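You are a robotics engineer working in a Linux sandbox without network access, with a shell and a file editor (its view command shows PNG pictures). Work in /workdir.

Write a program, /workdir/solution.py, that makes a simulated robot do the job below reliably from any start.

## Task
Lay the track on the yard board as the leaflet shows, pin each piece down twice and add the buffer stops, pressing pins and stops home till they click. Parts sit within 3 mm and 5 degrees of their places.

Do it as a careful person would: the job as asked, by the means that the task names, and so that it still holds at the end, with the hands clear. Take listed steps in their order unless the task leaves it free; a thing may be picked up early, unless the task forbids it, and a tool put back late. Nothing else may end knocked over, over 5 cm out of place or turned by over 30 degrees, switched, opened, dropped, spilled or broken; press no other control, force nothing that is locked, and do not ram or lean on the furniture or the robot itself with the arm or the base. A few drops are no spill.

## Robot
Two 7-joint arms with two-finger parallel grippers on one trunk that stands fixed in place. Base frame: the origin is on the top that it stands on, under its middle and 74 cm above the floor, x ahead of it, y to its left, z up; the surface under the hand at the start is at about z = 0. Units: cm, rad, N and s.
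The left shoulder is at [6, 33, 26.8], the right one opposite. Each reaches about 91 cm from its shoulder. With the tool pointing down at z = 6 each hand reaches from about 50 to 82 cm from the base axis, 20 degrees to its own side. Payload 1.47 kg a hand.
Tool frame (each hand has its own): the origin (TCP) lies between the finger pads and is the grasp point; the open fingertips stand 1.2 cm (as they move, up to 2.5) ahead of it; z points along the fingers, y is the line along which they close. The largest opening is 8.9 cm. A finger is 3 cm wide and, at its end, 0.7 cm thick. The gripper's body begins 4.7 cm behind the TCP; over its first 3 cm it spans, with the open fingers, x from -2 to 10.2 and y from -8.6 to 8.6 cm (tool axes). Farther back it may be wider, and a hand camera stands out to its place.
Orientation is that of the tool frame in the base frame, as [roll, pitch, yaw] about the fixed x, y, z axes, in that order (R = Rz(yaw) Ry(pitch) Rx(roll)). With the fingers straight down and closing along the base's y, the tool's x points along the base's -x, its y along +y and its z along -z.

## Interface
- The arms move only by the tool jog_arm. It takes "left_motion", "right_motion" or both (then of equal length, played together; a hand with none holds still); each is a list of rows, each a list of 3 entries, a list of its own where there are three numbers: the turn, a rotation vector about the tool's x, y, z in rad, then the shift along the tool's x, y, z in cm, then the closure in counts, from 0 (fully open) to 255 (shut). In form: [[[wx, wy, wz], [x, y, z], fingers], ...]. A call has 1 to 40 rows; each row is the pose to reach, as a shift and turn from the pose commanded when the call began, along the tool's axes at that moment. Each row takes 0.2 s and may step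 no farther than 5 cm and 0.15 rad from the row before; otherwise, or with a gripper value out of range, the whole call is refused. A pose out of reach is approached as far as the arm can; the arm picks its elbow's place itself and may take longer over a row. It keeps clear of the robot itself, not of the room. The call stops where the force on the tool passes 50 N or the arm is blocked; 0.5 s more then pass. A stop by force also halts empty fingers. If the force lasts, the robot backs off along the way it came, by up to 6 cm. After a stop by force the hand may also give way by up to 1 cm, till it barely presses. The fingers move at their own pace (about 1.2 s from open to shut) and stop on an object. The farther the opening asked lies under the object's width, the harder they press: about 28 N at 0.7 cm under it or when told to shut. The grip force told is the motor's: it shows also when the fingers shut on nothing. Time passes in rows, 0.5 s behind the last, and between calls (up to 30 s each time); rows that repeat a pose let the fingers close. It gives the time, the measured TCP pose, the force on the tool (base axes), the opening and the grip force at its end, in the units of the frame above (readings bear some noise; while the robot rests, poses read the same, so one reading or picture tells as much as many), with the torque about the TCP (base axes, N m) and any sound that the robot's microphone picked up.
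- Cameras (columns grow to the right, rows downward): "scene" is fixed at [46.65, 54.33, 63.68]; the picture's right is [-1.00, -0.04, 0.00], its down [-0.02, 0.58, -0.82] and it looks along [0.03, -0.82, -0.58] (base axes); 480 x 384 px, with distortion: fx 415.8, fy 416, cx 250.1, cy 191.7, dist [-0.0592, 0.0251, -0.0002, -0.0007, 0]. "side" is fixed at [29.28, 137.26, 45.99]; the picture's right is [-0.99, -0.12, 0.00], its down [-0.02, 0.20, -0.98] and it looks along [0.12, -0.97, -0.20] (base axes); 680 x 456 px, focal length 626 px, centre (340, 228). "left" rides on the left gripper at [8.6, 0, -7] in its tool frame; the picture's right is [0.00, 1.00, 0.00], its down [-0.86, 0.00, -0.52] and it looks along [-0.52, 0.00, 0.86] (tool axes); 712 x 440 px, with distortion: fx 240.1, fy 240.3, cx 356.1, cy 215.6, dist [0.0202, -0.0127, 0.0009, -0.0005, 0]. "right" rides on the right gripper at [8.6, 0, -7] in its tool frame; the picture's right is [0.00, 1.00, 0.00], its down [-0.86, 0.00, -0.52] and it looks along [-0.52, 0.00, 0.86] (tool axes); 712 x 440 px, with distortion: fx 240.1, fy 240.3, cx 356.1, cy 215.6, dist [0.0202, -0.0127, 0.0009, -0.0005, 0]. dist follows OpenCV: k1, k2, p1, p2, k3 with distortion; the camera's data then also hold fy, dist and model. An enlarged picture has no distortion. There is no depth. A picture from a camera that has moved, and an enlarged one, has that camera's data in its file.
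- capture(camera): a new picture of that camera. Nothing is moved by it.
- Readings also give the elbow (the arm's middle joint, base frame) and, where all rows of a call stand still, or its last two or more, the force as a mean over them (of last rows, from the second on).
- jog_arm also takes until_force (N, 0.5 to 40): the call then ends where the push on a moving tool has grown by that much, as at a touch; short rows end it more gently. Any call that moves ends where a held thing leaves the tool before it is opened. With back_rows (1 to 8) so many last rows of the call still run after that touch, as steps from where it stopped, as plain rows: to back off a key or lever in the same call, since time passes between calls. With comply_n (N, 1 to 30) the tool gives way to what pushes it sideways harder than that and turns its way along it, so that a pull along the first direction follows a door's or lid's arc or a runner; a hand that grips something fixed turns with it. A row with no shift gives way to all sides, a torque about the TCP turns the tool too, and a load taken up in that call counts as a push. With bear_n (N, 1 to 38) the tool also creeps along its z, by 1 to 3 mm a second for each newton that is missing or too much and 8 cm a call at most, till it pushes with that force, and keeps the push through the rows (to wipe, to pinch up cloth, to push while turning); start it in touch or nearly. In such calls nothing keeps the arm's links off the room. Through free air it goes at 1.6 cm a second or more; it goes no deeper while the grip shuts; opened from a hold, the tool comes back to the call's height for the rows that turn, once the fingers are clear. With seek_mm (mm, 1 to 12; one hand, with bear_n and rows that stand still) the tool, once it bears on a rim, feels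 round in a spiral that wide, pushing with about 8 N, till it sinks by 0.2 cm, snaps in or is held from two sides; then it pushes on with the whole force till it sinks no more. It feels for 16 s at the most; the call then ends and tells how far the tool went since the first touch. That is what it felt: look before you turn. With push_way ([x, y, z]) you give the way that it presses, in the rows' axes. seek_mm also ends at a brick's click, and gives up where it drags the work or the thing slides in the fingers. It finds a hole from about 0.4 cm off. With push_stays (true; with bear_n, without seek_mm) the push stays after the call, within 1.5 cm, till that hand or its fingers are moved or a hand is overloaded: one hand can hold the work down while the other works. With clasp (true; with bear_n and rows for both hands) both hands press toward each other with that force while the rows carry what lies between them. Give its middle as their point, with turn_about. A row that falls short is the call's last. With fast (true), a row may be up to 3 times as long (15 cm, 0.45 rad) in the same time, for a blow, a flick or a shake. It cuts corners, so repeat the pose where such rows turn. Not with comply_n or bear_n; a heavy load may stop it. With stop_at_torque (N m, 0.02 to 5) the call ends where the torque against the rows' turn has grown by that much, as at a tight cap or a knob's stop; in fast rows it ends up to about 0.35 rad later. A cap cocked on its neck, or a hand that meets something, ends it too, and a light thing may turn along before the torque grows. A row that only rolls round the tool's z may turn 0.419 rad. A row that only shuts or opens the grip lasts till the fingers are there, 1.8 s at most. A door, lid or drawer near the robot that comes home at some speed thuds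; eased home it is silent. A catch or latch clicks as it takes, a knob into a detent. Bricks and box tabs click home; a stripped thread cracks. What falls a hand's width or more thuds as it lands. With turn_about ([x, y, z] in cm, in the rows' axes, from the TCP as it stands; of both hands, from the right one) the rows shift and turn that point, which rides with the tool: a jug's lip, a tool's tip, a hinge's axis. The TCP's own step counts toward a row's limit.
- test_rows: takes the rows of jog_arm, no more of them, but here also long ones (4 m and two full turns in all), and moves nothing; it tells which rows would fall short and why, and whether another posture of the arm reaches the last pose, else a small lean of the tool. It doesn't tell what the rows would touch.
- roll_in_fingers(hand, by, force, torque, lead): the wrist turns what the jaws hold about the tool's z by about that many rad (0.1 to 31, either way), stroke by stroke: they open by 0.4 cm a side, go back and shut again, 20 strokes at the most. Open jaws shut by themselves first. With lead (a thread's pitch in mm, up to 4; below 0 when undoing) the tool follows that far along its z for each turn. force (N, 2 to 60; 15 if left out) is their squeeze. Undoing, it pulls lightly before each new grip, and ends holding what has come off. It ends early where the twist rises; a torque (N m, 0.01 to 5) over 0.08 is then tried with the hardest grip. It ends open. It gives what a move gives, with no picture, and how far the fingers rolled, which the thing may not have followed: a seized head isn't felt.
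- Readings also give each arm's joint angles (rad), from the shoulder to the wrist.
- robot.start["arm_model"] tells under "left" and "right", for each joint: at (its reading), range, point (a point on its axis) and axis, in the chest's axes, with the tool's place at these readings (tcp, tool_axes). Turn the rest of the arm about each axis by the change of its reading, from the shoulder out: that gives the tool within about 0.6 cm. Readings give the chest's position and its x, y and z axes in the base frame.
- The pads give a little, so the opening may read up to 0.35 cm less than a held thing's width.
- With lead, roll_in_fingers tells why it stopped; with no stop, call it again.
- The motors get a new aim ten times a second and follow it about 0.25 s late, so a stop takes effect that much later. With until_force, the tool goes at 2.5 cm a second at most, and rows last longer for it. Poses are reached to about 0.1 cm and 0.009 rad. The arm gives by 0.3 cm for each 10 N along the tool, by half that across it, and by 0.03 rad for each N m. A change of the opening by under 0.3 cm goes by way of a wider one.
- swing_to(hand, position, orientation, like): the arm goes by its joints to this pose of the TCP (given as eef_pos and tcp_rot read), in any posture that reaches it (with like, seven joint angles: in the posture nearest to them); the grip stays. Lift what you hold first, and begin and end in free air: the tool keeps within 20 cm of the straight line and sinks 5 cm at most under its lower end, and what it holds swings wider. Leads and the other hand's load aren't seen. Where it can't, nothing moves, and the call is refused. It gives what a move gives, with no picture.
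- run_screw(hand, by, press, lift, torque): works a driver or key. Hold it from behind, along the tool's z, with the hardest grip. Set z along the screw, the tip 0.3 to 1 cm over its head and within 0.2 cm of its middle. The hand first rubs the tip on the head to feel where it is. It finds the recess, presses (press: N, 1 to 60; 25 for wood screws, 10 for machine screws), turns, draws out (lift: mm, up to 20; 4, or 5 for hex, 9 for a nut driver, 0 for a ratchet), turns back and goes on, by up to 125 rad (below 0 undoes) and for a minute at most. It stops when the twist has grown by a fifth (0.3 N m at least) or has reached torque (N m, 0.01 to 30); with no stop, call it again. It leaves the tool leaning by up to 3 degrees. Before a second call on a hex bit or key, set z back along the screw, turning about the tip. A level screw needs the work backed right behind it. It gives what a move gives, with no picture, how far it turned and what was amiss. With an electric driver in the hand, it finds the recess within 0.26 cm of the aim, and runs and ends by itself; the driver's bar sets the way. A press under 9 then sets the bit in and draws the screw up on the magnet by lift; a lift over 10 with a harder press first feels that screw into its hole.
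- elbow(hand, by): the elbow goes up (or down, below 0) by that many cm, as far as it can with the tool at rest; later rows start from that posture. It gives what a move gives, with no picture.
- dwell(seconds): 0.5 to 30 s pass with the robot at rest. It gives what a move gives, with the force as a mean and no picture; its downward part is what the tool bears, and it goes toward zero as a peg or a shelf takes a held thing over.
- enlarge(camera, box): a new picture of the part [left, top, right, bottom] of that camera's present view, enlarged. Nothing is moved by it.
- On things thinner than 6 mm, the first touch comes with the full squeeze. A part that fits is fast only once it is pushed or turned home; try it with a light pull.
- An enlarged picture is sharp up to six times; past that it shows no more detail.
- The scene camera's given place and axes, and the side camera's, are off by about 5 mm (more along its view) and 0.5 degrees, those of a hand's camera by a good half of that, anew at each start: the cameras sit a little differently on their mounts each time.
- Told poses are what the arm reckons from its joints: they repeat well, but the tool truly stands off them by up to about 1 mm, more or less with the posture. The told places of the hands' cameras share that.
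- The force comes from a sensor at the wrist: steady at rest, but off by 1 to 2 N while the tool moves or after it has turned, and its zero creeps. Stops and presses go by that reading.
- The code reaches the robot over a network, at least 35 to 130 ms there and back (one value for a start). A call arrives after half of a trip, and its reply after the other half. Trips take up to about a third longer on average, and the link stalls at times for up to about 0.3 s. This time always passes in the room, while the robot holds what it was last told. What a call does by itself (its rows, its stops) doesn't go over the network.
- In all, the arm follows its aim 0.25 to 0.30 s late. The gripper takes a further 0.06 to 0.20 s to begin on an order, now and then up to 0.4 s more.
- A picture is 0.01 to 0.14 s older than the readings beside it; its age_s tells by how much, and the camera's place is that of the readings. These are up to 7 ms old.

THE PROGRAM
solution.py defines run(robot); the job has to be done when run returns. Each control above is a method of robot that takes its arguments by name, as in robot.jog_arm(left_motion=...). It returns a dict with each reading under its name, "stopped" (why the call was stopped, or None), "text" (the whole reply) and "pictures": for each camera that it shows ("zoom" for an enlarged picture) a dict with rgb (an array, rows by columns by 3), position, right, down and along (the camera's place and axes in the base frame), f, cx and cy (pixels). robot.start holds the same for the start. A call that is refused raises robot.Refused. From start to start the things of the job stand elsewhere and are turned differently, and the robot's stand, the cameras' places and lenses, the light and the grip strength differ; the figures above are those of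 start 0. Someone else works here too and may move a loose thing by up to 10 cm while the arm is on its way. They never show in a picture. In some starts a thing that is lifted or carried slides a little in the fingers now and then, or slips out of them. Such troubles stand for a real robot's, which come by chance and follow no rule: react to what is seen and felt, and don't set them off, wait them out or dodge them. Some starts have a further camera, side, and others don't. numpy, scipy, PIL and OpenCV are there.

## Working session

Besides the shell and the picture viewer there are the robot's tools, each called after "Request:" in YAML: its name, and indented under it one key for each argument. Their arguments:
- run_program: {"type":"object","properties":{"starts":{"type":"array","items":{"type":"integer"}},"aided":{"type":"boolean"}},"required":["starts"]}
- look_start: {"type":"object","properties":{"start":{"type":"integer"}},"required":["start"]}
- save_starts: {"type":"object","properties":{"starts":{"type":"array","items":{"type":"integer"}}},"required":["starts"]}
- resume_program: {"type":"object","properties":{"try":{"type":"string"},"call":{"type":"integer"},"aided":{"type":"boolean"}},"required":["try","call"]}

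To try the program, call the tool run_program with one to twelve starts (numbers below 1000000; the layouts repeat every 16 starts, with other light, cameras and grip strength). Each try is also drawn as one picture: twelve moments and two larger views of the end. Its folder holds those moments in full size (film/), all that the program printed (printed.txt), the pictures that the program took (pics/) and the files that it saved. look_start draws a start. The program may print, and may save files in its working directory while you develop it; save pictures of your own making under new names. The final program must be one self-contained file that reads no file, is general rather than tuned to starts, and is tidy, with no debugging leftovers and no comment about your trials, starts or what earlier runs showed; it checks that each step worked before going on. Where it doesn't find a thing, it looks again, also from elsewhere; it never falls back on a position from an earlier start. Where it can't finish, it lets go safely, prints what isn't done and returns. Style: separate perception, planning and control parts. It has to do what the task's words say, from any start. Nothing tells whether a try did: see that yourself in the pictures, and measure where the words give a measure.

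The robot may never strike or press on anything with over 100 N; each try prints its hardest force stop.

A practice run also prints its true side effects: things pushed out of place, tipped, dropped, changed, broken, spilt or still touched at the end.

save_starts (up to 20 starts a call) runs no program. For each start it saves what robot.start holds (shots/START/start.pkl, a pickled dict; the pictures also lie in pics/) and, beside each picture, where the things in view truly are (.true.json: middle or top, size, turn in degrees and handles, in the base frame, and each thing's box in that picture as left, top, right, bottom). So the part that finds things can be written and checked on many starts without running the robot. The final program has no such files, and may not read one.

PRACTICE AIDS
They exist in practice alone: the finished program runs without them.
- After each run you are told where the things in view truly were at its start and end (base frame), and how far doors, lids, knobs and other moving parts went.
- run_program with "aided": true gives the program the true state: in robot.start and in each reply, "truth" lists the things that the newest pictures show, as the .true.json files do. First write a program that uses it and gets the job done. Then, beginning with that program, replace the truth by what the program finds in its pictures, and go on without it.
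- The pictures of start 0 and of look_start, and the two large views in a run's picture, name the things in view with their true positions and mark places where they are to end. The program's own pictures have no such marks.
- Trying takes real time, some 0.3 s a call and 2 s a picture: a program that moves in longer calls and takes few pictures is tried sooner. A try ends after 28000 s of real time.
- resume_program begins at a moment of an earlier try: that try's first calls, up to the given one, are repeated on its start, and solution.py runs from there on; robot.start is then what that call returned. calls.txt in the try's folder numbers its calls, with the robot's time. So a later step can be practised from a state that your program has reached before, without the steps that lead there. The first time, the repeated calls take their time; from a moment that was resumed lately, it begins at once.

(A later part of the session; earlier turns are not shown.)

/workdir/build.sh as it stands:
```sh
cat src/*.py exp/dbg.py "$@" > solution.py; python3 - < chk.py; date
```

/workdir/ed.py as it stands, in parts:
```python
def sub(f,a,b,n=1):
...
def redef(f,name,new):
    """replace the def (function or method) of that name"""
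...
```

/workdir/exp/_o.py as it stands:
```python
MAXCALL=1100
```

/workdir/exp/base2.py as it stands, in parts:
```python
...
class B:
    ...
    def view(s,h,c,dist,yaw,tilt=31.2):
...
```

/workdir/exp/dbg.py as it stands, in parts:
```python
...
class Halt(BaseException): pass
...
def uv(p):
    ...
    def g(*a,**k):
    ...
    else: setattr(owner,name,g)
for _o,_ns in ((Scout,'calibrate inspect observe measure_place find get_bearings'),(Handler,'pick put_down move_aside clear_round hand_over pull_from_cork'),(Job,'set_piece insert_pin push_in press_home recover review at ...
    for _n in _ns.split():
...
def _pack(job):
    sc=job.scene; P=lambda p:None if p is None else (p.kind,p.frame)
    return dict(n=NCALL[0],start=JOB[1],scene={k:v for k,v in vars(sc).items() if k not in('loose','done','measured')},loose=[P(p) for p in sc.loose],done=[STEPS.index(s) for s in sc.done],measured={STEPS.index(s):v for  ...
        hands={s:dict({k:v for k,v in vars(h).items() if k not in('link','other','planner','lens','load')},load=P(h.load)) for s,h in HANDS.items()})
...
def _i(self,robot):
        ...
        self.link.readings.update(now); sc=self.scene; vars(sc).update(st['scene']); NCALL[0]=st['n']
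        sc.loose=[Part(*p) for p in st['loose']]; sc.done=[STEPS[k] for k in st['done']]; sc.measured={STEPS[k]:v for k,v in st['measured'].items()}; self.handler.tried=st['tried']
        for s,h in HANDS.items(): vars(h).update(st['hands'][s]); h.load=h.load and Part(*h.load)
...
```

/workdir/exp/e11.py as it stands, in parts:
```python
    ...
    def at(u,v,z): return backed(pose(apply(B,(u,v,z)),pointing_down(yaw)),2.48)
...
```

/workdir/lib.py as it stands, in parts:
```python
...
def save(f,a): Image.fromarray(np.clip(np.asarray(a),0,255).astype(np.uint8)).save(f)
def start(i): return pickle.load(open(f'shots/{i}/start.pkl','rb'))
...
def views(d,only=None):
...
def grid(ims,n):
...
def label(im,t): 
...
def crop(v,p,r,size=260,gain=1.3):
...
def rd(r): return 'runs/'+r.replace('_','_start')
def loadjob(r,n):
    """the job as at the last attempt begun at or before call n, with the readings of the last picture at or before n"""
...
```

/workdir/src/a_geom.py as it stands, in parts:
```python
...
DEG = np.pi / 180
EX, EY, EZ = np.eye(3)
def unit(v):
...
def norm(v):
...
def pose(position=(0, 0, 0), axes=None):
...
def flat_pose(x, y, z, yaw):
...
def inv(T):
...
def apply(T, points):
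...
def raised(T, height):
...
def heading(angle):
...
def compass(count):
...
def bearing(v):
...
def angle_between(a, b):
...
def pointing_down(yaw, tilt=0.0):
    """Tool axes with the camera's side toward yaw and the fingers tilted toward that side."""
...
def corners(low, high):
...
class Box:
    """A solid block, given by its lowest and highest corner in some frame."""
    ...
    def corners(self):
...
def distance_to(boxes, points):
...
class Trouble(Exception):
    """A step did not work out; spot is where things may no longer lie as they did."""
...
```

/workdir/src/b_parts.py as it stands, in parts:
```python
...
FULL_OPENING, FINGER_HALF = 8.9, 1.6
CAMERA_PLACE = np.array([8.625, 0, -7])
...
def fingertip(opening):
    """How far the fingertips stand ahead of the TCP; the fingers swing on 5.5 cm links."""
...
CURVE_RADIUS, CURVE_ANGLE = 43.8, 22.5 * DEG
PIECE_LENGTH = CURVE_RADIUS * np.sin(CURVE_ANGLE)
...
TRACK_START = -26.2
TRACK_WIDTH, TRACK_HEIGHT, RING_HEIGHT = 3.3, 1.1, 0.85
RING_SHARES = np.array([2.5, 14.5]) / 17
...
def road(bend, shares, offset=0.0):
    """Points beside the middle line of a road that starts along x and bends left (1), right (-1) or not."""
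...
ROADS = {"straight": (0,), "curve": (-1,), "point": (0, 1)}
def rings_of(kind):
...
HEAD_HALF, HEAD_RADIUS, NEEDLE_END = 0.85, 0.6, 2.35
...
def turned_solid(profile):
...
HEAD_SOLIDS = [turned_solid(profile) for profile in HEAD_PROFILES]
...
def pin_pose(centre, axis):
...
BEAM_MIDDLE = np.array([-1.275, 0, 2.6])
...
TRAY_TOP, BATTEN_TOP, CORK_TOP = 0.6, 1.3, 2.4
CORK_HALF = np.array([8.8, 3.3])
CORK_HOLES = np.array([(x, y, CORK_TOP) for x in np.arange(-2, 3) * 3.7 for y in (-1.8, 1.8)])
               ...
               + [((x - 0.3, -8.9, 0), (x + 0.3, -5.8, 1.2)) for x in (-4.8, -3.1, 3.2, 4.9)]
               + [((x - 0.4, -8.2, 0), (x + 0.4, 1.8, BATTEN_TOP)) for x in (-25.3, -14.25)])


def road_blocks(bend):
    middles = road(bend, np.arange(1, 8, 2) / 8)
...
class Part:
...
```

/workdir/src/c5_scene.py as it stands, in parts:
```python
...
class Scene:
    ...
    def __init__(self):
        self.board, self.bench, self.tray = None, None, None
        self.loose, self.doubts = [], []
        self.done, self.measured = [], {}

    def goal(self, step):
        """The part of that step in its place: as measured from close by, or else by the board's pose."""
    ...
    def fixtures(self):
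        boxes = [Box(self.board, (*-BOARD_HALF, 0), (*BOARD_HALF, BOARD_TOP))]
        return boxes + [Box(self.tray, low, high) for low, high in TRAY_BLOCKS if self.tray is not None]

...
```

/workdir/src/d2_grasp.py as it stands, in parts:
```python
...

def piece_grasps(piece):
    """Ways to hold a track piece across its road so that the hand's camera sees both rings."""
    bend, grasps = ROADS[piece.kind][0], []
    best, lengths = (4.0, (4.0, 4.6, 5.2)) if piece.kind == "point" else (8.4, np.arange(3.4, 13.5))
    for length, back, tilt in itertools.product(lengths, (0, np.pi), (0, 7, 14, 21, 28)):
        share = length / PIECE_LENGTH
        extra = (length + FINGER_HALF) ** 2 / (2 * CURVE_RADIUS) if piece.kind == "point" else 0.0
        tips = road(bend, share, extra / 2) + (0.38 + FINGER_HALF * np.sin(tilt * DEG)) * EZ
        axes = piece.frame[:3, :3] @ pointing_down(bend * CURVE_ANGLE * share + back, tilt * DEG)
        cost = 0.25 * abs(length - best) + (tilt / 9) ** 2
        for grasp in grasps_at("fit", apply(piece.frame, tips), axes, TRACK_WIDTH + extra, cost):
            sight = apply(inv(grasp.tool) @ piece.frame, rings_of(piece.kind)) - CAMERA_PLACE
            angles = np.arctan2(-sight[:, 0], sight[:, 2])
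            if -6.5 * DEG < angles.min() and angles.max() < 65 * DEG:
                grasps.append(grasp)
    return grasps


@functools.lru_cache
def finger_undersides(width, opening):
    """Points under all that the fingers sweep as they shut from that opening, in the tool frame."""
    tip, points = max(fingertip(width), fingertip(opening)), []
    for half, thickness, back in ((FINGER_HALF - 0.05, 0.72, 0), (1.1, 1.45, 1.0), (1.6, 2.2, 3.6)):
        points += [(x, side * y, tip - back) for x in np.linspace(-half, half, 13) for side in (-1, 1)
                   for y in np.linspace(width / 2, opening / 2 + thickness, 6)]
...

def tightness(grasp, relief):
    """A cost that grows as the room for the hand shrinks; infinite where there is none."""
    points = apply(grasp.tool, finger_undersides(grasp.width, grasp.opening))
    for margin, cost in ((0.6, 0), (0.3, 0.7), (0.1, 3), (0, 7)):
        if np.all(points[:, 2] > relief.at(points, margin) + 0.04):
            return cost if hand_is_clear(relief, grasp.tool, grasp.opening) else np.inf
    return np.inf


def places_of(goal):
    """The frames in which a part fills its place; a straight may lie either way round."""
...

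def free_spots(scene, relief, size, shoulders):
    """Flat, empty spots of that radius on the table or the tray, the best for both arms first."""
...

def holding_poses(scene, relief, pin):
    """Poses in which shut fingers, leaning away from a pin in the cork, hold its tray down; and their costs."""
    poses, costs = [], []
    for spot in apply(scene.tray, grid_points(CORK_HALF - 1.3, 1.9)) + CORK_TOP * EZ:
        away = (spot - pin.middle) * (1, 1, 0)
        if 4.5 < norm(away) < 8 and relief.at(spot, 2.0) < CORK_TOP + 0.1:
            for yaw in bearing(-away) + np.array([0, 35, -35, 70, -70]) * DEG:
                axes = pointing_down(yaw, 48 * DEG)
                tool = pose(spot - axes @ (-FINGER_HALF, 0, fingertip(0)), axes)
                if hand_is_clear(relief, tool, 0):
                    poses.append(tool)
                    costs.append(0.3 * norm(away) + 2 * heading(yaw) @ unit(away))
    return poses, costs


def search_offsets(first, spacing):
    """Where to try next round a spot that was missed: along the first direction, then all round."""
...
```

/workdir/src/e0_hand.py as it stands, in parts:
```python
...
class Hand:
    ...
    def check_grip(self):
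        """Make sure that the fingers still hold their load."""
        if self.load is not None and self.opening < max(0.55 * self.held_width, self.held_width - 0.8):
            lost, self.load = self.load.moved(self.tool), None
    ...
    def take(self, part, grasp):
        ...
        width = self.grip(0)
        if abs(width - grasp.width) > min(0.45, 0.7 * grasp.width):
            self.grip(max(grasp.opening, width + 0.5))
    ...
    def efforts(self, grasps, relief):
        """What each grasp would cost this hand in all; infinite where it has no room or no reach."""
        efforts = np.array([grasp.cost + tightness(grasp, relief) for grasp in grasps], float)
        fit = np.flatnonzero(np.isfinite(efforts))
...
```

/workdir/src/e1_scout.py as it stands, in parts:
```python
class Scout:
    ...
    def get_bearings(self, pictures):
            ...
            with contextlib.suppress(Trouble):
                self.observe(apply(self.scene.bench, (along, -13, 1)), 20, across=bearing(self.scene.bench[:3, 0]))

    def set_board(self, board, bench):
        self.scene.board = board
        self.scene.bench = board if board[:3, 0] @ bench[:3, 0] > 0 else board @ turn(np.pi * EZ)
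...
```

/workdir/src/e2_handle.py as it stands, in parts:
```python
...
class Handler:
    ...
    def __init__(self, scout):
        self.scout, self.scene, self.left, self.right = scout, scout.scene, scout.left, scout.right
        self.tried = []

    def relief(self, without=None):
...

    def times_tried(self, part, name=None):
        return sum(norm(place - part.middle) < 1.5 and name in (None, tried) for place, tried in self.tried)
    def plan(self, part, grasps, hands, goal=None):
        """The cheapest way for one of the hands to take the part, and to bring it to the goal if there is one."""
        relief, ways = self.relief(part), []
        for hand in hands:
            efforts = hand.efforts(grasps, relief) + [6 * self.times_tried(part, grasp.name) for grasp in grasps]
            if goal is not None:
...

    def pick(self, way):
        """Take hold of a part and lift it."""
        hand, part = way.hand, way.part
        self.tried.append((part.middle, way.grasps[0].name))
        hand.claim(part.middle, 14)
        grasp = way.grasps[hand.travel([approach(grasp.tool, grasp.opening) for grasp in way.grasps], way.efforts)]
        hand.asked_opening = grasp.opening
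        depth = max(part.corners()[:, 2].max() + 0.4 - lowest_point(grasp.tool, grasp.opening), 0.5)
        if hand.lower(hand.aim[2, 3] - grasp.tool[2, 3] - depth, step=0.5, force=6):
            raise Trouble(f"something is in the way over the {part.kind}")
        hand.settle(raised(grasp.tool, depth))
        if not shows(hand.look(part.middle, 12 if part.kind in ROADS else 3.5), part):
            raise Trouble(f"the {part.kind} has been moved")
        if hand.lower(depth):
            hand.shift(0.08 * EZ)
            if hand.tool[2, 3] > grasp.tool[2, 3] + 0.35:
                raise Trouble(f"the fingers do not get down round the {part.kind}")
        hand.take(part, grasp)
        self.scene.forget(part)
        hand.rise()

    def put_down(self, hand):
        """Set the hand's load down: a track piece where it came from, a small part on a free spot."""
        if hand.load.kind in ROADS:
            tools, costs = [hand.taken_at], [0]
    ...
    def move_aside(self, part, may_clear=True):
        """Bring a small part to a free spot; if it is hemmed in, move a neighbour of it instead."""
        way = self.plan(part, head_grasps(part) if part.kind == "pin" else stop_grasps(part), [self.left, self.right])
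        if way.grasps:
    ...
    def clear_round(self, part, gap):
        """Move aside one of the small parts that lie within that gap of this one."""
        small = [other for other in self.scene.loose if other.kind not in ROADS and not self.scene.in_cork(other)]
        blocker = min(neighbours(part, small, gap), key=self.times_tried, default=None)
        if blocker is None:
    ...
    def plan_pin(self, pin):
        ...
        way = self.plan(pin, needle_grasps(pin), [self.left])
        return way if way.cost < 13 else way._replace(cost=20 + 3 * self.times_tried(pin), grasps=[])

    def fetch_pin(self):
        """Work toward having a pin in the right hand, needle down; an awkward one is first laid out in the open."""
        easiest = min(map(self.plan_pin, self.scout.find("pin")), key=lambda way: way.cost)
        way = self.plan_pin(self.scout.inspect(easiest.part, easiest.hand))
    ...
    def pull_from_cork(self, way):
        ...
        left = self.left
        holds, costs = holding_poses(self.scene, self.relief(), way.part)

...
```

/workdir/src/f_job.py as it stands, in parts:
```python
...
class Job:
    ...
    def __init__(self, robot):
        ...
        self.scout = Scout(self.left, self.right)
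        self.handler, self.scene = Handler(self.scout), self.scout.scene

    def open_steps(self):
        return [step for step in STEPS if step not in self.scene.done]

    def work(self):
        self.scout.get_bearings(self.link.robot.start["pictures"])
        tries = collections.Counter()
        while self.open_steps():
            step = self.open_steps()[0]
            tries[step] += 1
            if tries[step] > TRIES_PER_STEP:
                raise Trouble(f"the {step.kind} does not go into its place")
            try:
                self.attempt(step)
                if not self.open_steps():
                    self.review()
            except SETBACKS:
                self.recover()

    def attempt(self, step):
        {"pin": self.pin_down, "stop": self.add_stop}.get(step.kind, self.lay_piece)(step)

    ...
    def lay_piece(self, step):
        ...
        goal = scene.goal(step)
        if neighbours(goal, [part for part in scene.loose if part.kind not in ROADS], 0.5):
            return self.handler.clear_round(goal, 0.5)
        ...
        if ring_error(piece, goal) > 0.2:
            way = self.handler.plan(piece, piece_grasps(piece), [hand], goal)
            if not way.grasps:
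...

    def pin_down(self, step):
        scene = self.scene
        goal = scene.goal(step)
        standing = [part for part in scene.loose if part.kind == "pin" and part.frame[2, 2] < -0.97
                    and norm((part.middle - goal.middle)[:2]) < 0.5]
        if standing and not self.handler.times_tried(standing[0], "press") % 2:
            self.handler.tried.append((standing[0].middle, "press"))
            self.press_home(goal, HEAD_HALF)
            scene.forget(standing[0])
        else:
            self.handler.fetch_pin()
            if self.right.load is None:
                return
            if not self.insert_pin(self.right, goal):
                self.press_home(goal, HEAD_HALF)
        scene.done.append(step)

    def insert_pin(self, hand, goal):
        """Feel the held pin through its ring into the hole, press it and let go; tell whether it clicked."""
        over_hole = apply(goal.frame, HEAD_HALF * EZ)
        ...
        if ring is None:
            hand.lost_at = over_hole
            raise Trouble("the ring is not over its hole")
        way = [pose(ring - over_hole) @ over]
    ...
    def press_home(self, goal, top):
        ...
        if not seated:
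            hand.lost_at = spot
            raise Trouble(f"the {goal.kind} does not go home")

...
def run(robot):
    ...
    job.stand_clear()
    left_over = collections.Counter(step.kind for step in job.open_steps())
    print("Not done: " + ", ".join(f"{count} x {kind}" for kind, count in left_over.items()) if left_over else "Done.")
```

```bash
cd /workdir && python3 - <<'E'
from ed import *
# --- shapes: the bed of tray under each plain piece, and the stub of track
sub('b_','''def road_blocks(bend):''','''# What lies under a straight or a curve as it comes: its share of a tray, and two battens.
BED_BLOCKS = ([((-9.7, -3.5, 0), (9.7, 3.5, TRAY_TOP))]
              + [((x - 0.4, -3.5, 0), (x + 0.4, 3.5, BATTEN_TOP)) for x in (-5.5, 5.5)])


def road_blocks(bend):''')
sub('b_','''for x in (-25.3, -14.25)])


# What''','''for x in (-25.3, -14.25)])
# What''')
sub('b_','''TRACK_WIDTH, TRACK_HEIGHT, RING_HEIGHT = 3.3, 1.1, 0.85''','''TRACK_WIDTH, RAILS_WIDTH, TRACK_HEIGHT, RING_HEIGHT = 3.3, 1.9, 1.1, 0.85''')
redef('c5','shows','''
def shows(view, part, least=0.5, screens=()):
    """Whether the view shows the part in that pose, as far as the fingers and the screens (boxes) let it."""
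    if part.kind in ROADS:
        rings = apply(part.frame, rings_of(part.kind))
        return all(find_ring(view, ring, 0.45) is not None for ring in rings[in_sight(view, rings, 12)])
    if part.kind == "pin":
        points = apply(part.frame, turned_solid([(z, 0.38) for z in np.linspace(-0.75, 0.75, 7)]))
    else:
        points = apply(part.frame, BEAM_MIDDLE + grid_points((0.2, 1.5), 0.1) + 0.2 * EZ)
    lines = points[:, None] + np.linspace(0.6, 4, 18)[:, None] * unit(view.eye - part.middle)
    points = points[in_sight(view, points, 2) & (distance_to(screens, lines).min(axis=1) > 0.1)]
    return len(points) < 12 or sample(np.float32(red_mask(view)), view.project(points)).mean() >= least
''')
sub('c5','''        self.loose, self.doubts = [], []
''','''        self.loose, self.doubts, self.beds = [], [], []
''')
sub('c5','''    def goal(self, step):''','''    def open_steps(self):
        return [step for step in STEPS if step not in self.done]

    def small_parts(self):
        """The loose pins and stops, but for pins that stick in the cork."""
        return [part for part in self.loose if part.kind not in ROADS and not self.in_cork(part)]

    def note_beds(self):
        """Take the place of the tray of straights and curves from the pieces that lie on it."""
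        self.beds = [flat_pose(*part.middle[:2], 0, bearing(apply(part.frame, rings_of(part.kind)[1]) - part.middle))
                     for part in self.loose if part.kind in ("straight", "curve") and abs(part.frame[2, 3] - BATTEN_TOP) < 0.4]

    def goal(self, step):''')
sub('c5','''        return boxes + [Box(self.tray''','''        boxes += [Box(bed, low, high) for bed in self.beds for low, high in BED_BLOCKS]
        return boxes + [Box(self.tray''')
sub('e1','''across=bearing(self.scene.bench[:3, 0]))

    def set_board''','''across=bearing(self.scene.bench[:3, 0]))
        self.scene.note_beds()

    def set_board''')
redef('d2','head_grasps','''
def pinches(pin, axes):
    """Grasps with these tool axes that get a bite on both sides of a pin's head and keep off its needle."""
    def cover(points):
        return np.minimum(FINGER_HALF - 0.1 - np.abs(points[:, 0] - offset), depth - points[:, 2]).max(initial=-1)

    to_tool = pin.frame[:3, :3].T @ axes
    head, needle = np.vstack(HEAD_SOLIDS) @ to_tool, np.outer(np.linspace(HEAD_HALF, NEEDLE_END, 16), to_tool[2])
    half, slant = head[:, 1].max(), np.arcsin(min(abs(to_tool[2, 1]), 1))
    sides, needle = [head[side * head[:, 1] > half - 0.03] for side in (1, -1)], needle[np.abs(needle[:, 1]) > half + 0.05]
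    grasps = []
    for depth, offset in itertools.product((0.45, 0.28, 0.1, -0.05, -0.17), np.arange(-7, 8) * 0.25):
        bite = min(0.6, *map(cover, sides))
        if bite > 0.12 and cover(needle) < -0.16:
            cost = 14 * (0.6 - bite) + 1.2 * offset ** 2 + 5 * np.sin(2 * slant)
            grasps += grasps_at("move", pin.middle + axes @ (offset, 0, depth), axes, 2 * half, cost)
    return grasps


def head_grasps(pin, relief):
    """Ways to lift a pin by its head: for each way to point the tool, the best one that has room."""
    chosen = []
    for yaw, tilt in itertools.product(bearing(pin.frame[:3, 2]) + compass(16), (0, 20, -20, 40, -35)):
        best, least = [], np.inf
        for grasp in sorted(pinches(pin, pointing_down(yaw, tilt * DEG)), key=lambda grasp: grasp.cost):
            cost = grasp.cost + tightness(grasp, relief) if grasp.cost < least else np.inf
            if cost < least:
                best, least = [grasp._replace(cost=grasp.cost + abs(tilt) / 15)], cost
        chosen += best
    return chosen
''')
redef('d2','piece_grasps','''
def piece_grasps(piece):
    """Ways to hold a track piece by its ballast, or if need be by its rails, so that the camera sees both rings."""
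    bend, grasps = ROADS[piece.kind][0], []
    best, lengths = (4.0, (4.0, 4.6, 5.2)) if piece.kind == "point" else (8.4, np.arange(3.4, 13.5))
    holds = [("fit", TRACK_WIDTH, 0.38, tilt, (tilt / 9) ** 2) for tilt in (0, 7, 14, 21, 28)]
    holds += [("rails", RAILS_WIDTH, 0.82, 0, 14)]
    for length, back, (name, width, height, tilt, cost) in itertools.product(lengths, (0, np.pi), holds):
        share = length / PIECE_LENGTH
        extra = (length + FINGER_HALF) ** 2 / (2 * CURVE_RADIUS) if piece.kind == "point" else 0.0
        tips = road(bend, share, extra / 2) + (height + FINGER_HALF * np.sin(tilt * DEG)) * EZ
        axes = piece.frame[:3, :3] @ pointing_down(bend * CURVE_ANGLE * share + back, tilt * DEG)
        for grasp in grasps_at(name, apply(piece.frame, tips), axes, width + extra, cost + 0.25 * abs(length - best)):
            sight = apply(inv(grasp.tool) @ piece.frame, rings_of(piece.kind)) - CAMERA_PLACE
            angles = np.arctan2(-sight[:, 0], sight[:, 2])
            if -6.5 * DEG < angles.min() and angles.max() < 65 * DEG:
                grasps.append(grasp)
    return grasps


def alike(grasp, other):
    """Whether two grasps are of one sort and close along much the same line."""
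    return other is not None and grasp.name == other.name and abs(grasp.tool[:3, 1] @ other.tool[:3, 1]) > 0.95
''')
redef('d2','tightness','''
def tightness(grasp, relief):
    """A cost that grows as the room for the hand shrinks; infinite where there is none."""
    points, cost = apply(grasp.tool, finger_undersides(grasp.width, grasp.opening)), np.inf
    for margin, price in ((0, 7), (0.1, 3), (0.3, 0.7), (0.6, 0)):
        if np.any(points[:, 2] < relief.at(points, margin) + 0.04):
            break
        cost = price
    return cost if np.isfinite(cost) and hand_is_clear(relief, grasp.tool, grasp.opening) else np.inf
''')
redef('d2','holding_poses','''
def holding_poses(scene, relief, pin):
    """Poses in which shut fingers, leaning away from a pin in the cork, hold its tray down; and their costs."""
    poses, costs = [], []
    for place in grid_points(CORK_HALF - 1.3, 1.9):
        spot = apply(scene.tray, place + CORK_TOP * EZ)
        away = (spot - pin.middle) * (1, 1, 0)
        if 6 < norm(away) < 12 and relief.at(spot, 2.0) < CORK_TOP + 0.1:
            for yaw, tilt in itertools.product(bearing(-away) + np.array([0, 35, -35, 70, -70]) * DEG, (46, 54)):
                axes = pointing_down(yaw, tilt * DEG)
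                tool = pose(spot - axes @ (-FINGER_HALF, 0, fingertip(0)), axes)
                if hand_is_clear(relief, tool, 0):
                    poses.append(tool)
                    costs.append(0.3 * norm(away) + 0.5 * place[1] + 2 * heading(yaw) @ unit(away))
    return poses, costs
''')
sub('e0','max(0.55 * self.held_width, self.held_width - 0.8)','max(0.5 * self.held_width, self.held_width - 0.95)')
sub('e0','''if abs(width - grasp.width) > min(0.45, 0.7 * grasp.width):''','''if abs(width - grasp.width) > (0.55 * grasp.width if grasp.name in ("needle", "move") else 0.45):''')
redef('e2','times_tried','''
    def failures(self, part):
        """The grasps that have failed where this part lies; None stands for a time when there was none to try."""
        return [grasp for place, grasp in self.tried if norm(place - part.middle) < 1.5]
''')
sub('e2','''        relief, ways = self.relief(part), []
        for hand in hands:
            efforts = hand.efforts(grasps, relief) + [6 * self.times_tried(part, grasp.name) for grasp in grasps]''','''        relief, failures, ways = self.relief(part), self.failures(part), []
        for hand in hands:
            efforts = hand.efforts(grasps, relief) + [6 * sum(alike(grasp, one) for one in failures) for grasp in grasps]''')
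redef('e2','pick','''
    def pick(self, way):
        """Take hold of a part and lift it."""
        hand, part = way.hand, way.part
        self.tried.append((part.middle, way.grasps[0]))
        hand.claim(part.middle, 14)
        grasp = way.grasps[hand.travel([approach(grasp.tool, grasp.opening) for grasp in way.grasps], way.efforts)]
        self.tried[-1] = part.middle, grasp
        hand.asked_opening = grasp.opening
        depth = max(part.corners()[:, 2].max() + 0.4 - lowest_point(grasp.tool, grasp.opening), 0.5)
        if hand.lower(hand.aim[2, 3] - grasp.tool[2, 3] - depth, step=0.5, force=6):
            raise Trouble(f"something is in the way over the {part.kind}", part.middle)
        hand.settle(raised(grasp.tool, depth))
        if not shows(hand.look(part.middle, 12 if part.kind in ROADS else 3.5), part, screens=self.scene.boxes(part)):
            raise Trouble(f"the {part.kind} has been moved", part.middle)
        if hand.lower(depth):
            hand.shift(0.06 * EZ)
            if hand.tool[2, 3] > grasp.tool[2, 3] + 0.35:
                raise Trouble(f"the fingers do not get down round the {part.kind}")
        hand.take(part, grasp)
        self.scene.forget(part)
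        hand.rise()
        self.tried = [(place, tried) for place, tried in self.tried if norm(place - part.middle) >= 1.5]
''')
redef('e2','put_down','''
    def setting_choices(self, hand):
        """Tool poses at which to set the load down, with costs: a track piece near its place, others on a free spot."""
        scene, relief, load = self.scene, self.relief(), hand.load
        if load.kind in ROADS:
            goal = scene.goal(next(step for step in scene.open_steps() if step.kind == load.kind))
            return [pose(1.5 * goal.frame[:3, 0]) @ place @ inv(load.frame) for place in places_of(goal)], None
        shoulders = [one.planner.model.shoulder for one in (self.left, self.right)]
        spots = free_spots(scene, relief, 3.8, shoulders) or free_spots(scene, relief, 2.6, shoulders)
        tools, costs = setting_poses(load, hand.opening, spots, relief)
        parts = [load.moved(tool) for tool in tools]
        costs = np.add(costs, [3 * sum(norm(part.middle - spot) < 2 for spot in self.used_spots[-3:]) for part in parts])
        if load.kind == "pin":
            grasps = [needle_grasps(lying(part))[0] for part in parts]
            costs += np.minimum(self.left.strains([approach(grasp.tool, grasp.opening) for grasp in grasps]), 20)
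        return tools, costs

    def put_down(self, hand):
        tools, costs = self.setting_choices(hand)
        tool = tools[hand.travel([approach(tool, hand.opening, hand.load) for tool in tools], costs)]
        if not hand.lower(hand.aim[2, 3] - tool[2, 3] - 1, step=0.4):
            hand.lower(1.05, step=0.12, force=3)
        part = hand.let_go()
        self.scene.loose.append(lying(part) if part.kind == "pin" else part)
        self.used_spots.append(part.middle)
        hand.rise()
''')
sub('e2','''        self.tried = []
''','''        self.tried, self.used_spots = [], []
''')
sub('e2','''        way = self.plan(part, head_grasps(part) if part.kind == "pin" else stop_grasps(part), [self.left, self.right])''','''        grasps = head_grasps(part, self.relief(part)) if part.kind == "pin" else stop_grasps(part)
        way = self.plan(part, grasps, [self.left, self.right])''')
sub('e2','''        small = [other for other in self.scene.loose if other.kind not in ROADS and not self.scene.in_cork(other)]
        blocker = min(neighbours(part, small, gap), key=self.times_tried, default=None)''','''        near = neighbours(part, self.scene.small_parts(), gap)
        blocker = min(near, key=lambda other: len(self.failures(other)), default=None)''')
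sub('e2','3 * self.times_tried(pin)','3 * len(self.failures(pin))')
sub('e2','''    def fetch_pin(self):
        """Work toward having a pin in the right hand, needle down; an awkward one is first laid out in the open."""
        easiest = min(map(self.plan_pin, self.scout.find("pin")), key=lambda way: way.cost)''','''    def fetch_pin(self, pins):
        """Work toward having one of the pins in the right hand, needle down; an awkward one is first laid out."""
        easiest = min(map(self.plan_pin, pins), key=lambda way: way.cost)''')
sub('d2','''def free_spots(''','''def lying(pin):
    """The pin as it lies once it has tipped over."""
    return Part("pin", pin_pose(pin.middle, heading(bearing(pin.frame[:3, 2]))))


def free_spots(''')
redef('f_','open_steps','')
sub('f_','self.open_steps()','self.scene.open_steps()',0)
sub('f_','job.open_steps()','job.scene.open_steps()')
redef('f_','work','''
    def work(self):
        self.scout.get_bearings(self.link.robot.start["pictures"])
        while self.scene.open_steps():
            step = self.scene.open_steps()[0]
            self.tries[step] += 1
            if self.tries[step] > TRIES_PER_STEP:
                raise Trouble(f"the {step.kind} does not go into its place")
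            try:
                self.attempt(step)
                if not self.scene.open_steps():
                    self.review()
            except SETBACKS as setback:
                self.recover(getattr(setback, "spot", None))
''')
sub('f_','''self.scout.scene

''','''self.scout.scene
        self.tries = collections.Counter()

''')
redef('f_','recover','''
    def recover(self, spot=None):
        """After a setback: get both hands up and empty, and look over the spot where things may have changed."""
        for hand in (self.right, self.left):
            with contextlib.suppress(*SETBACKS):
                hand.rise()
        for hand in (self.right, self.left):
            with contextlib.suppress(*SETBACKS):
                if hand.load is not None:
                    self.handler.put_down(hand)
            with contextlib.suppress(*SETBACKS):
                hand.rise()
        if spot is not None:
            with contextlib.suppress(*SETBACKS):
                self.scout.observe(spot * (1, 1, 0) + EZ, 15)
''')
sub('f_','[part for part in scene.loose if part.kind not in ROADS], 0.5)','scene.small_parts(), 0.5)')
redef('f_','pin_down','''
    def pin_down(self, step):
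        """Put a pin into that hole. One that lies in the way is used first, and one that stands in it is pressed."""
        scene = self.scene
        goal = scene.goal(step)
        near = neighbours(goal, scene.small_parts(), 1.8)[:1]
        if near and near[0].kind != "pin":
            return self.handler.clear_round(goal, 1.8)
        if near and top_grasps(near[0]) and norm((near[0].middle - goal.middle)[:2]) < 0.4 and self.tries[step] % 3:
            self.press_home(goal, HEAD_HALF)
            scene.forget(near[0])
        else:
            self.handler.fetch_pin(near or self.scout.find("pin"))
            if self.right.load is None:
                return
            if not self.insert_pin(self.right, goal):
                self.press_home(goal, HEAD_HALF)
        scene.done.append(step)
''')
sub('f_','''            hand.lost_at = over_hole
            raise Trouble("the ring is not over its hole")''','''            raise Trouble("the ring is not over its hole", over_hole)''')
sub('f_','''            hand.lost_at = spot
            raise Trouble(f"the {goal.kind} does not go home")''','''            raise Trouble(f"the {goal.kind} does not go home", spot)''')
sub('exp/dbg.py',"self.handler.tried=st['tried']","self.handler.tried=[]")
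sub('exp/dbg.py',",tried=job.handler.tried","")
E
echo "MAXCALL=1200" > exp/_o.py; sh build.sh exp/_o.py
python3 - <<E
from lib import *
for r,n,ps in (('025_40',560,[(26.6,-18.8),(44.3,2.3)]),('025_35',560,[(14.8,-9.6),(35,-18.7)]),('025_47',565,[(3.3,-12.3)]),('025_32',440,[(2.5,-12.5),(12,-9.6),(23.4,-21)])):
    J=loadjob(r,n)
    for p in ps:
        pin=J.near(*p); t=time.time(); G=head_grasps(pin,J.handler.relief(pin)); t1=time.time()
        w=J.handler.plan(pin,G,[J.left,J.right])
        print(r,J.uv(pin.middle),len(G),'%.1f %.1f'%(t1-t,time.time()-t1),w.hand.side,[(round(e,1),round(g.width,2),round(g.opening,1),(inv(g.tool)@pin.frame)[:3,3].round(2).tolist(),round(angle_between(g.tool[:3,2],-EZ)/DEG)) for g,e in zip(w.grasps[:2],w.efforts)])
E
```

```text
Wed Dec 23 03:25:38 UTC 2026
025_40 [ 26.618 -18.778   1.2  ] 6 0.4 0.1 left [(np.float64(13.0), np.float64(1.98), np.float64(3.4), [1.25, 0.0, 2.55], 0), (np.float64(13.6), np.float64(1.98), np.float64(3.4), [-1.25, 0.0, 2.55], 0)]
025_40 [44.298  2.335  0.6  ] 66 0.3 0.3 right [(np.float64(6.0), np.float64(1.7), np.float64(3.1), [0.0, 0.0, 2.67], 20), (np.float64(7.1), np.float64(1.7), np.float64(3.1), [0.5, 0.0, 2.67], 35)]
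025_35 [14.846 -9.599  0.6  ] 4 0.4 0.1 left [(np.float64(12.0), np.float64(2.0), np.float64(3.4), [1.0, 0.0, 2.22], 20), (np.float64(12.6), np.float64(1.99), np.float64(3.4), [-1.0, 0.0, 2.22], 20)]
025_35 [ 35.09  -18.731   1.2  ] 6 0.3 0.1 left [(np.float64(6.2), np.float64(1.7), np.float64(3.1), [1.25, 0.0, 2.67], 0), (np.float64(6.6), np.float64(1.7), np.float64(3.1), [-1.25, 0.0, 2.67], 0)]
025_47 [  3.49  -12.385   0.679] 41 0.3 0.2 right [(np.float64(0.2), np.float64(1.19), np.float64(2.6), [0.0, 0.0, 2.04], 0), (np.float64(0.6), np.float64(1.19), np.float64(2.6), [0.0, 0.0, 2.04], 0)]
025_32 [  2.607 -12.714   1.2  ] 60 0.3 0.2 right [(np.float64(0.6), np.float64(1.19), np.float64(2.6), [-0.5, 0.0, 2.04], 0), (np.float64(1.2), np.float64(1.19), np.float64(2.6), [0.5, 0.0, 2.04], 0)]
025_32 [12.276 -9.715  1.123] 51 0.9 0.2 right [(np.float64(0.9), np.float64(1.18), np.float64(2.6), [0.75, 0.0, 2.04], 0), (np.float64(1.1), np.float64(1.18), np.float64(2.6), [-0.75, 0.0, 2.04], 0)]
025_32 [ 10.066 -27.041   0.6  ] 61 0.3 0.3 right [(np.float64(0.9), np.float64(1.19), np.float64(2.6), [-0.5, 0.0, 2.04], 0), (np.float64(1.5), np.float64(1.19), np.float64(2.6), [0.5, -0.0, 2.04], 0)]
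```

```bash
cd /workdir && python3 - <<E
from lib import *
J=loadjob('025_37',380); H=J.handler
print([(p.kind,J.uv(p.middle).round(1).tolist()) for p in J.scene.loose])
for hole in CORK_HOLES:
    pin=Part('pin',pin_pose(apply(J.scene.tray,hole+.85*EZ),-EZ))
    J.scene.loose=[p for p in J.scene.loose if not J.scene.in_cork(p)]+[pin]
    t=time.time()
    way=H.plan_pin(pin)
    holds,costs=holding_poses(J.scene,H.relief(),pin)
    def eb(spheres):
        gaps=[min(hand_gap(tool,g.opening,spheres) for tool in approach(g.tool,g.opening)) for g in way.grasps]
        return np.where(np.array(gaps)>.5,way.efforts,np.inf)
    sh=hand_spheres(0)
    c=np.add(costs,[eb((apply(h,sh[:,:3]),sh[:,3])).min() for h in holds])
    opts=J.left.planner.options([approach(h,0) for h in holds],J.left.posture,0)
    opts=sorted([(o[0]+c[o[1]],o[1],o[2]) for o in opts],key=lambda o:o[0]); k=opts[0][1]
    h=holds[k]; q,ok=J.left.planner.model.solve(h[None],opts[0][2][None])
    C,R=arm_spheres(J.left.planner.model,q[0],0); e=eb((C[0],R))
    ro=J.right.planner.options([approach(g.tool,g.opening) for g in way.grasps],J.right.posture,2.6)
    good=[(round(o[0],1),round(J.right.planner.clearance(o[2],2.6,(C[0],R))[0],1),J.right.planner.route(J.right.posture,o[2],2.6,(C[0],R)) is not None) for o in ro if np.isfinite(e[o[1]])][:3]
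    print(hole[:2],len(holds),np.isfinite(c).sum(),'%.1f'%opts[0][0],apply(inv(J.scene.tray)@h,(-1.6,0,2.4))[:2],round(angle_between(h[:3,2],-EZ)/DEG),[tuple(map(float,g)) for g in good],'%.1fs'%(time.time()-t))
J=loadjob('025_40',560); H=J.handler
for s in J.scene.loose:
    if s.kind=='stop':
        print(J.uv(s.middle),(inv(J.scene.bench)@s.frame)[:3,:3].T)
        w=H.plan(s,stop_grasps(s),[J.left,J.right]); print(w.hand.side,[(g.name,round(e,1),g.width,round(angle_between(g.tool[:3,2],-EZ)/DEG)) for g,e in zip(w.grasps[:3],w.efforts)])
        g=w.grasps[0]; w.hand.load=s.moved(inv(g.tool)); J.link.readings[w.hand.side+'_grip_width']=3.2
        T,c=H.setting_choices(w.hand); c=c+w.hand.strains([approach(t,3.2,w.hand.load) for t in T]); k=np.argmin(c); p=w.hand.load.moved(T[k]); print(' set',c[k],J.uv(p.middle),p.frame[2,:3]); w.hand.load=None
E
```

```text
[('stop', [47.5, -8.0, 2.0]), ('pin', [33.7, -19.6, 1.2]), ('stop', [8.5, -25.8, 2.0]), ('pin', [8.1, -12.5, 1.2]), ('pin', [19.8, -10.1, 0.6]), ('pin', [14.2, -9.3, 0.6]), ('pin', [27.1, -12.6, 3.2])]
[-7.4 -1.8] 90 56 1.0 [ 1.089 -1.988] 54 [(0.2, 2.1, 1.0), (0.2, 2.1, 1.0), (0.2, 1.4, 1.0)] 3.1s
[-7.4  1.8] 90 56 0.9 [ 1.088 -2.008] 46 [(0.2, 1.5, 0.0), (0.2, 1.5, 0.0), (0.2, 1.2, 0.0)] 35.2s
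[-3.7 -1.8] 100 68 0.6 [ 3.232 -1.988] 54 [(0.3, 0.9, 1.0), (0.3, 0.9, 1.0), (0.3, 0.9, 1.0)] 0.5s
[-3.7  1.8] 100 68 1.0 [ 5.374 -2.007] 46 [(0.2, 1.8, 1.0), (0.2, 1.8, 1.0), (0.3, 1.8, 1.0)] 5.5s
[ 0.  -1.8] 80 29 1.4 [ 7.517 -1.988] 54 [(0.1, 1.1, 1.0), (0.1, 1.1, 1.0), (0.2, 1.1, 1.0)] 6.1s
[0.  1.8] 80 29 1.3 [ 7.51  -2.018] 54 [(0.1, 2.1, 1.0), (0.1, 2.1, 1.0), (0.2, 2.1, 1.0)] 9.9s
[ 3.7 -1.8] 100 68 1.8 [-5.364 -1.983] 46 [(0.2, -9.7, 1.0), (0.2, -9.7, 1.0), (0.3, -9.7, 1.0)] 0.6s
[3.7 1.8] 100 68 0.9 [-3.224 -2.019] 54 [(0.1, 1.5, 1.0), (0.1, 1.5, 1.0), (0.1, 1.5, 1.0)] 14.0s
[ 7.4 -1.8] 90 56 1.6 [-1.079 -1.981] 54 [(0.2, -7.5, 1.0), (0.2, -7.5, 1.0), (0.2, -7.5, 1.0)] 1.4s
[7.4 1.8] 90 56 0.7 [ 1.063 -2.019] 54 [(0.1, 0.9, 1.0), (0.1, 0.9, 1.0), (0.1, 0.9, 1.0)] 7.5s
[ 39.737 -23.187   2.6  ] [[-0.791 -0.611  0.   ]
 [ 0.611 -0.791  0.   ]
 [ 0.     0.     1.   ]]
left [('fit', np.float64(0.2), 3.2, 0), ('fit', np.float64(0.8), 3.2, 0), ('fit', np.float64(1.0), 3.2, 0)]
 set 0.3276137187967214 [39.   -6.    2.05] [0. 0. 1.]
```

```bash
cd /workdir && sed -n 95,247p src/c2_red.py; python3 - <<E
from lib import *
J=loadjob('025_40',560); p=J.xy(21.5,-28.5,1.2); ims=[]
print([J.uv(d) for d in J.scene.doubts])
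for r in ('025_40','021_24'):
    for n,v in views(rd(r)).items():
        if v.cam in('left','right') and in_sight(v,p[None],5)[0] and v.scale(p)>7: ims.append(label(crop(v,p,3.5,240)[0],'%s %d %.0f'%(r,n,v.scale(p))))
print(len(ims)); save('v/a.png',grid(ims[:12],6))
E
```

```text
    if abs(facing) < HEAD_HALF + 0.3:
        return misfit
    off_rim = outline.misfit([HEAD_FACE * (1, 1, np.sign(facing))], pin)
    return np.where((misfit < 0) & (np.abs(off_rim) < -0.5 * misfit), off_rim, misfit)


def fit_pin(outlines, guess, prior=lambda pin: []):
    """The pin's pose that explains the outlines best, and the cost per edge point."""
    def placed(x):
        return guess @ nudge(np.r_[x, 0])

    def misfit(x):
        pin = placed(x)
        edges = np.concatenate([head_misfit(outline, pin) / outline.noise(guess) for outline in outlines])
        return np.r_[tempered(edges), prior(pin)]

    fit = least_squares(misfit, np.zeros(5), max_nfev=25, ftol=1e-3, x_scale=0.3)
    return placed(fit.x), fit.cost / len(fit.fun)


def needle_contrast(view, pin):
    """How strongly a thin line shows where this pin's needle would be."""
    centre, axis = pin[:3, 3], pin[:3, 2]
    across = unit(np.cross(axis, centre - view.eye))
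    lengths, offsets = np.linspace(HEAD_HALF + 0.1, NEEDLE_END - 0.25, 30), np.arange(-10, 11) * 0.02
    pixels = view.project(centre + lengths[:, None, None] * axis + offsets[:, None] * across)
    strip = np.log(sample(view.gray, pixels) + 15).reshape(5, 6, -1).mean(axis=1)
    left, right = strip[:, 5:-5] - strip[:, :-10], strip[:, 5:-5] - strip[:, 10:]
    ridge = np.where(left * right > 0, np.minimum(np.abs(left), np.abs(right)), 0)
    return float(np.median(ridge, axis=0).max())


def flipped(pin):
    return pin @ turn(np.pi * EX)


def explain_as_pin(outlines, point):
    way = outlines[0].level_way(point[2])
    pin, cost = None, np.inf
    for axis in (way, EZ, way + EZ, way - EZ):
        if cost > 0.35:
            pin, cost = min((pin, cost), fit_pin(outlines, pin_pose(point, axis)), key=lambda fit: fit[1])
    pin = max(pin, flipped(pin), key=lambda one: sum(needle_contrast(outline.view, one) for outline in outlines))
    return Part("pin", pin_pose(pin[:3, 3], pin[:3, 2])), cost


def stop_edges(view, stop):
    """Points on a stop's edges from dark to light, round its body and its ballast; their pixels and normals."""
    body = apply(stop, STOP_BODY)
    ring = body[cv2.convexHull(view.project(body).astype(np.float32), returnPoints=False)[:, 0]]
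    sides = [(a, b, 1) for a, b in zip(ring, np.roll(ring, -1, axis=0))]
    if unit(view.eye - apply(stop, 2 * EZ)) @ stop[:3, 2] > 0.3:
        ballast = apply(stop, STOP_BALLAST)
        sides += [(a, b, 3) for a, b in zip(ballast, ballast[1:])]
    points, normals = [], []
    for a, b, density in sides:
        along = view.project(b) - view.project(a)
        count = int(2.5 * density * norm(along) / view.scale(a))
        points += list(np.linspace(a, b, count + 2)[1:-1])
        normals += [unit(along)[::-1] * (1, -1)] * count
    points, normals = np.array(points), np.array(normals)
    pixels = view.project(points)
    clear = (outside_by(view, pixels, [BEAM], stop) > 0.15) & view.holds(pixels, 4)
    return points[clear], pixels[clear], normals[clear]


def stop_contrast(view, stop):
    _, pixels, normals = stop_edges(view, stop)
    step = normals * max(0.09 * view.scale(stop[:3, 3]), 1.2)
    dark, light = (np.log(sample(view.gray, pixels + side * step) + 10) for side in (-1, 2))
    return np.sum(np.minimum(light - dark, 0.6) - 0.15) / 25


def beam_misfit(outline, stop):
    """The beam's sides may not show red, and the body may hide a part of it."""
    misfits = [outline.misfit([BEAM], stop), outline.misfit([BEAM[1::2]], stop)]
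    if apply(inv(stop), outline.view.eye)[2] < 6:
        misfits.append(np.maximum(np.abs(outline.misfit([STOP_BODY], stop)), misfits[0]))
    return np.choose(np.argmin(np.abs(misfits), axis=0), misfits)


def fit_stop(outlines, guess, reach=0.0, prior=lambda stop: []):
    """The stop's pose by its beam's outlines and its other edges within reach, and the cost per edge point."""
    edges = []
    for outline in outlines if reach else []:
        view = outline.view
        points, pixels, normals = stop_edges(view, guess)
        offsets, rises = rising_edges(np.log(view.gray + 10), pixels, normals, int(reach * view.scale(guess[:3, 3])) + 1)
        good = (rises > 0.12) & (sample(np.float32(outline.covered), pixels) == 0)
        edges.append((outline, apply(inv(guess), points[good]), (pixels + offsets[:, None] * normals)[good], normals[good]))

    def placed(x):
        return guess @ pose(BEAM_MIDDLE) @ nudge(x) @ pose(-BEAM_MIDDLE)

    def misfit(x):
        stop = placed(x)
        errors = [0.5 * beam_misfit(outline, stop) / outline.noise(guess) for outline in outlines]
        for outline, points, pixels, normals in edges:
            off = np.sum((outline.view.project(apply(stop, points)) - pixels) * normals, axis=1)
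            errors.append(off / outline.view.scale(guess[:3, 3]) / outline.noise(guess))
        return np.r_[tempered(np.concatenate(errors)), x[4] / 0.1, prior(stop)]

    fit = least_squares(misfit, np.zeros(6), max_nfev=25, ftol=1e-3, x_scale=0.3)
    return placed(fit.x), fit.cost / len(fit.fun)


def explain_as_stop(outlines, point):
    guess = flat_pose(*point, bearing(outlines[0].level_way(point[2])) + np.pi / 2) @ pose(-BEAM_MIDDLE)
    beam = fit_stop(outlines, guess)[0] @ pose(BEAM_MIDDLE)
    beam[:3, :3] = axes_from(EZ - beam[2, 1] * beam[:3, 1], np.cross(beam[:3, 1], EZ))
    guesses = [raised(beam @ turn(yaw * EZ) @ turn(roll * EY) @ pose(-BEAM_MIDDLE), lift)
               for yaw in (0, np.pi) for roll in compass(60) for lift in (-0.2, 0)]
    stop = max((one for one in guesses if apply(one, STOP_BODY)[:, 2].min() > -0.9), default=guess,
               key=lambda one: sum(stop_contrast(outline.view, one) for outline in outlines) + 0.15 * one[2, 2])
    stop, cost = fit_stop(outlines, fit_stop(outlines, stop, 0.2)[0], 0.08)
    if stop[2, 2] > np.cos(9 * DEG):
        stop, cost = fit_stop(outlines, stop, 0.08, lambda one: one[:2, 2] / 0.001)
    return Part("stop", stop), cost


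def red_match(outline, part):
    """How well a part's red and a patch cover each other, from 0 to 1."""
    view = outline.view
    shape = silhouette(view, HEAD_SOLIDS if part.kind == "pin" else [BEAM], part.frame)
    both = np.sum(shape & outline.mask)
    if part.kind == "stop":
        seen_from_above = apply(inv(part.frame), view.eye)[2] > 6
        shape &= silhouette(view, [BEAM[1::2]], part.frame) if seen_from_above else ~silhouette(view, [STOP_BODY], part.frame)
    return min(np.sum(shape & outline.mask) / max(np.sum(shape & (outline.mask | ~outline.covered)), 1), both / outline.area)


def find_red_parts(views, near):
    """The pins and stops that show in both views, and the places of red things that are neither."""
    guesses = []
    for outlines in itertools.product(*(red_patches(view, near) for view in views)):
        point, miss = triangulate(views, [outline.middle for outline in outlines])
        if miss < 0.25 and -0.3 < point[2] < 6.5 and min(outline.clear_share for outline in outlines) > 0.55:
            slim = np.mean([outline.slimness for outline in outlines]) > 3
            part, cost = (explain_as_stop if slim else explain_as_pin)(outlines, point)
            match = np.mean([red_match(outline, part) for outline in outlines])
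            guesses.append((cost + 4 * (1 - match), part, outlines, point))
    parts, doubts, used = [], [], [np.zeros_like(view.gray, bool) for view in views]
    for cost, part, outlines, point in sorted(guesses, key=lambda guess: guess[0]):
        if all(taken[outline.mask].mean() < 0.3 for taken, outline in zip(used, outlines)):
            used = [taken | outline.mask for taken, outline in zip(used, outlines)]
            part.cost = cost
            if cost < 2.6:
                parts.append(part)
            else:
                doubts.append(point)
    return parts, doubts


[]
21
```

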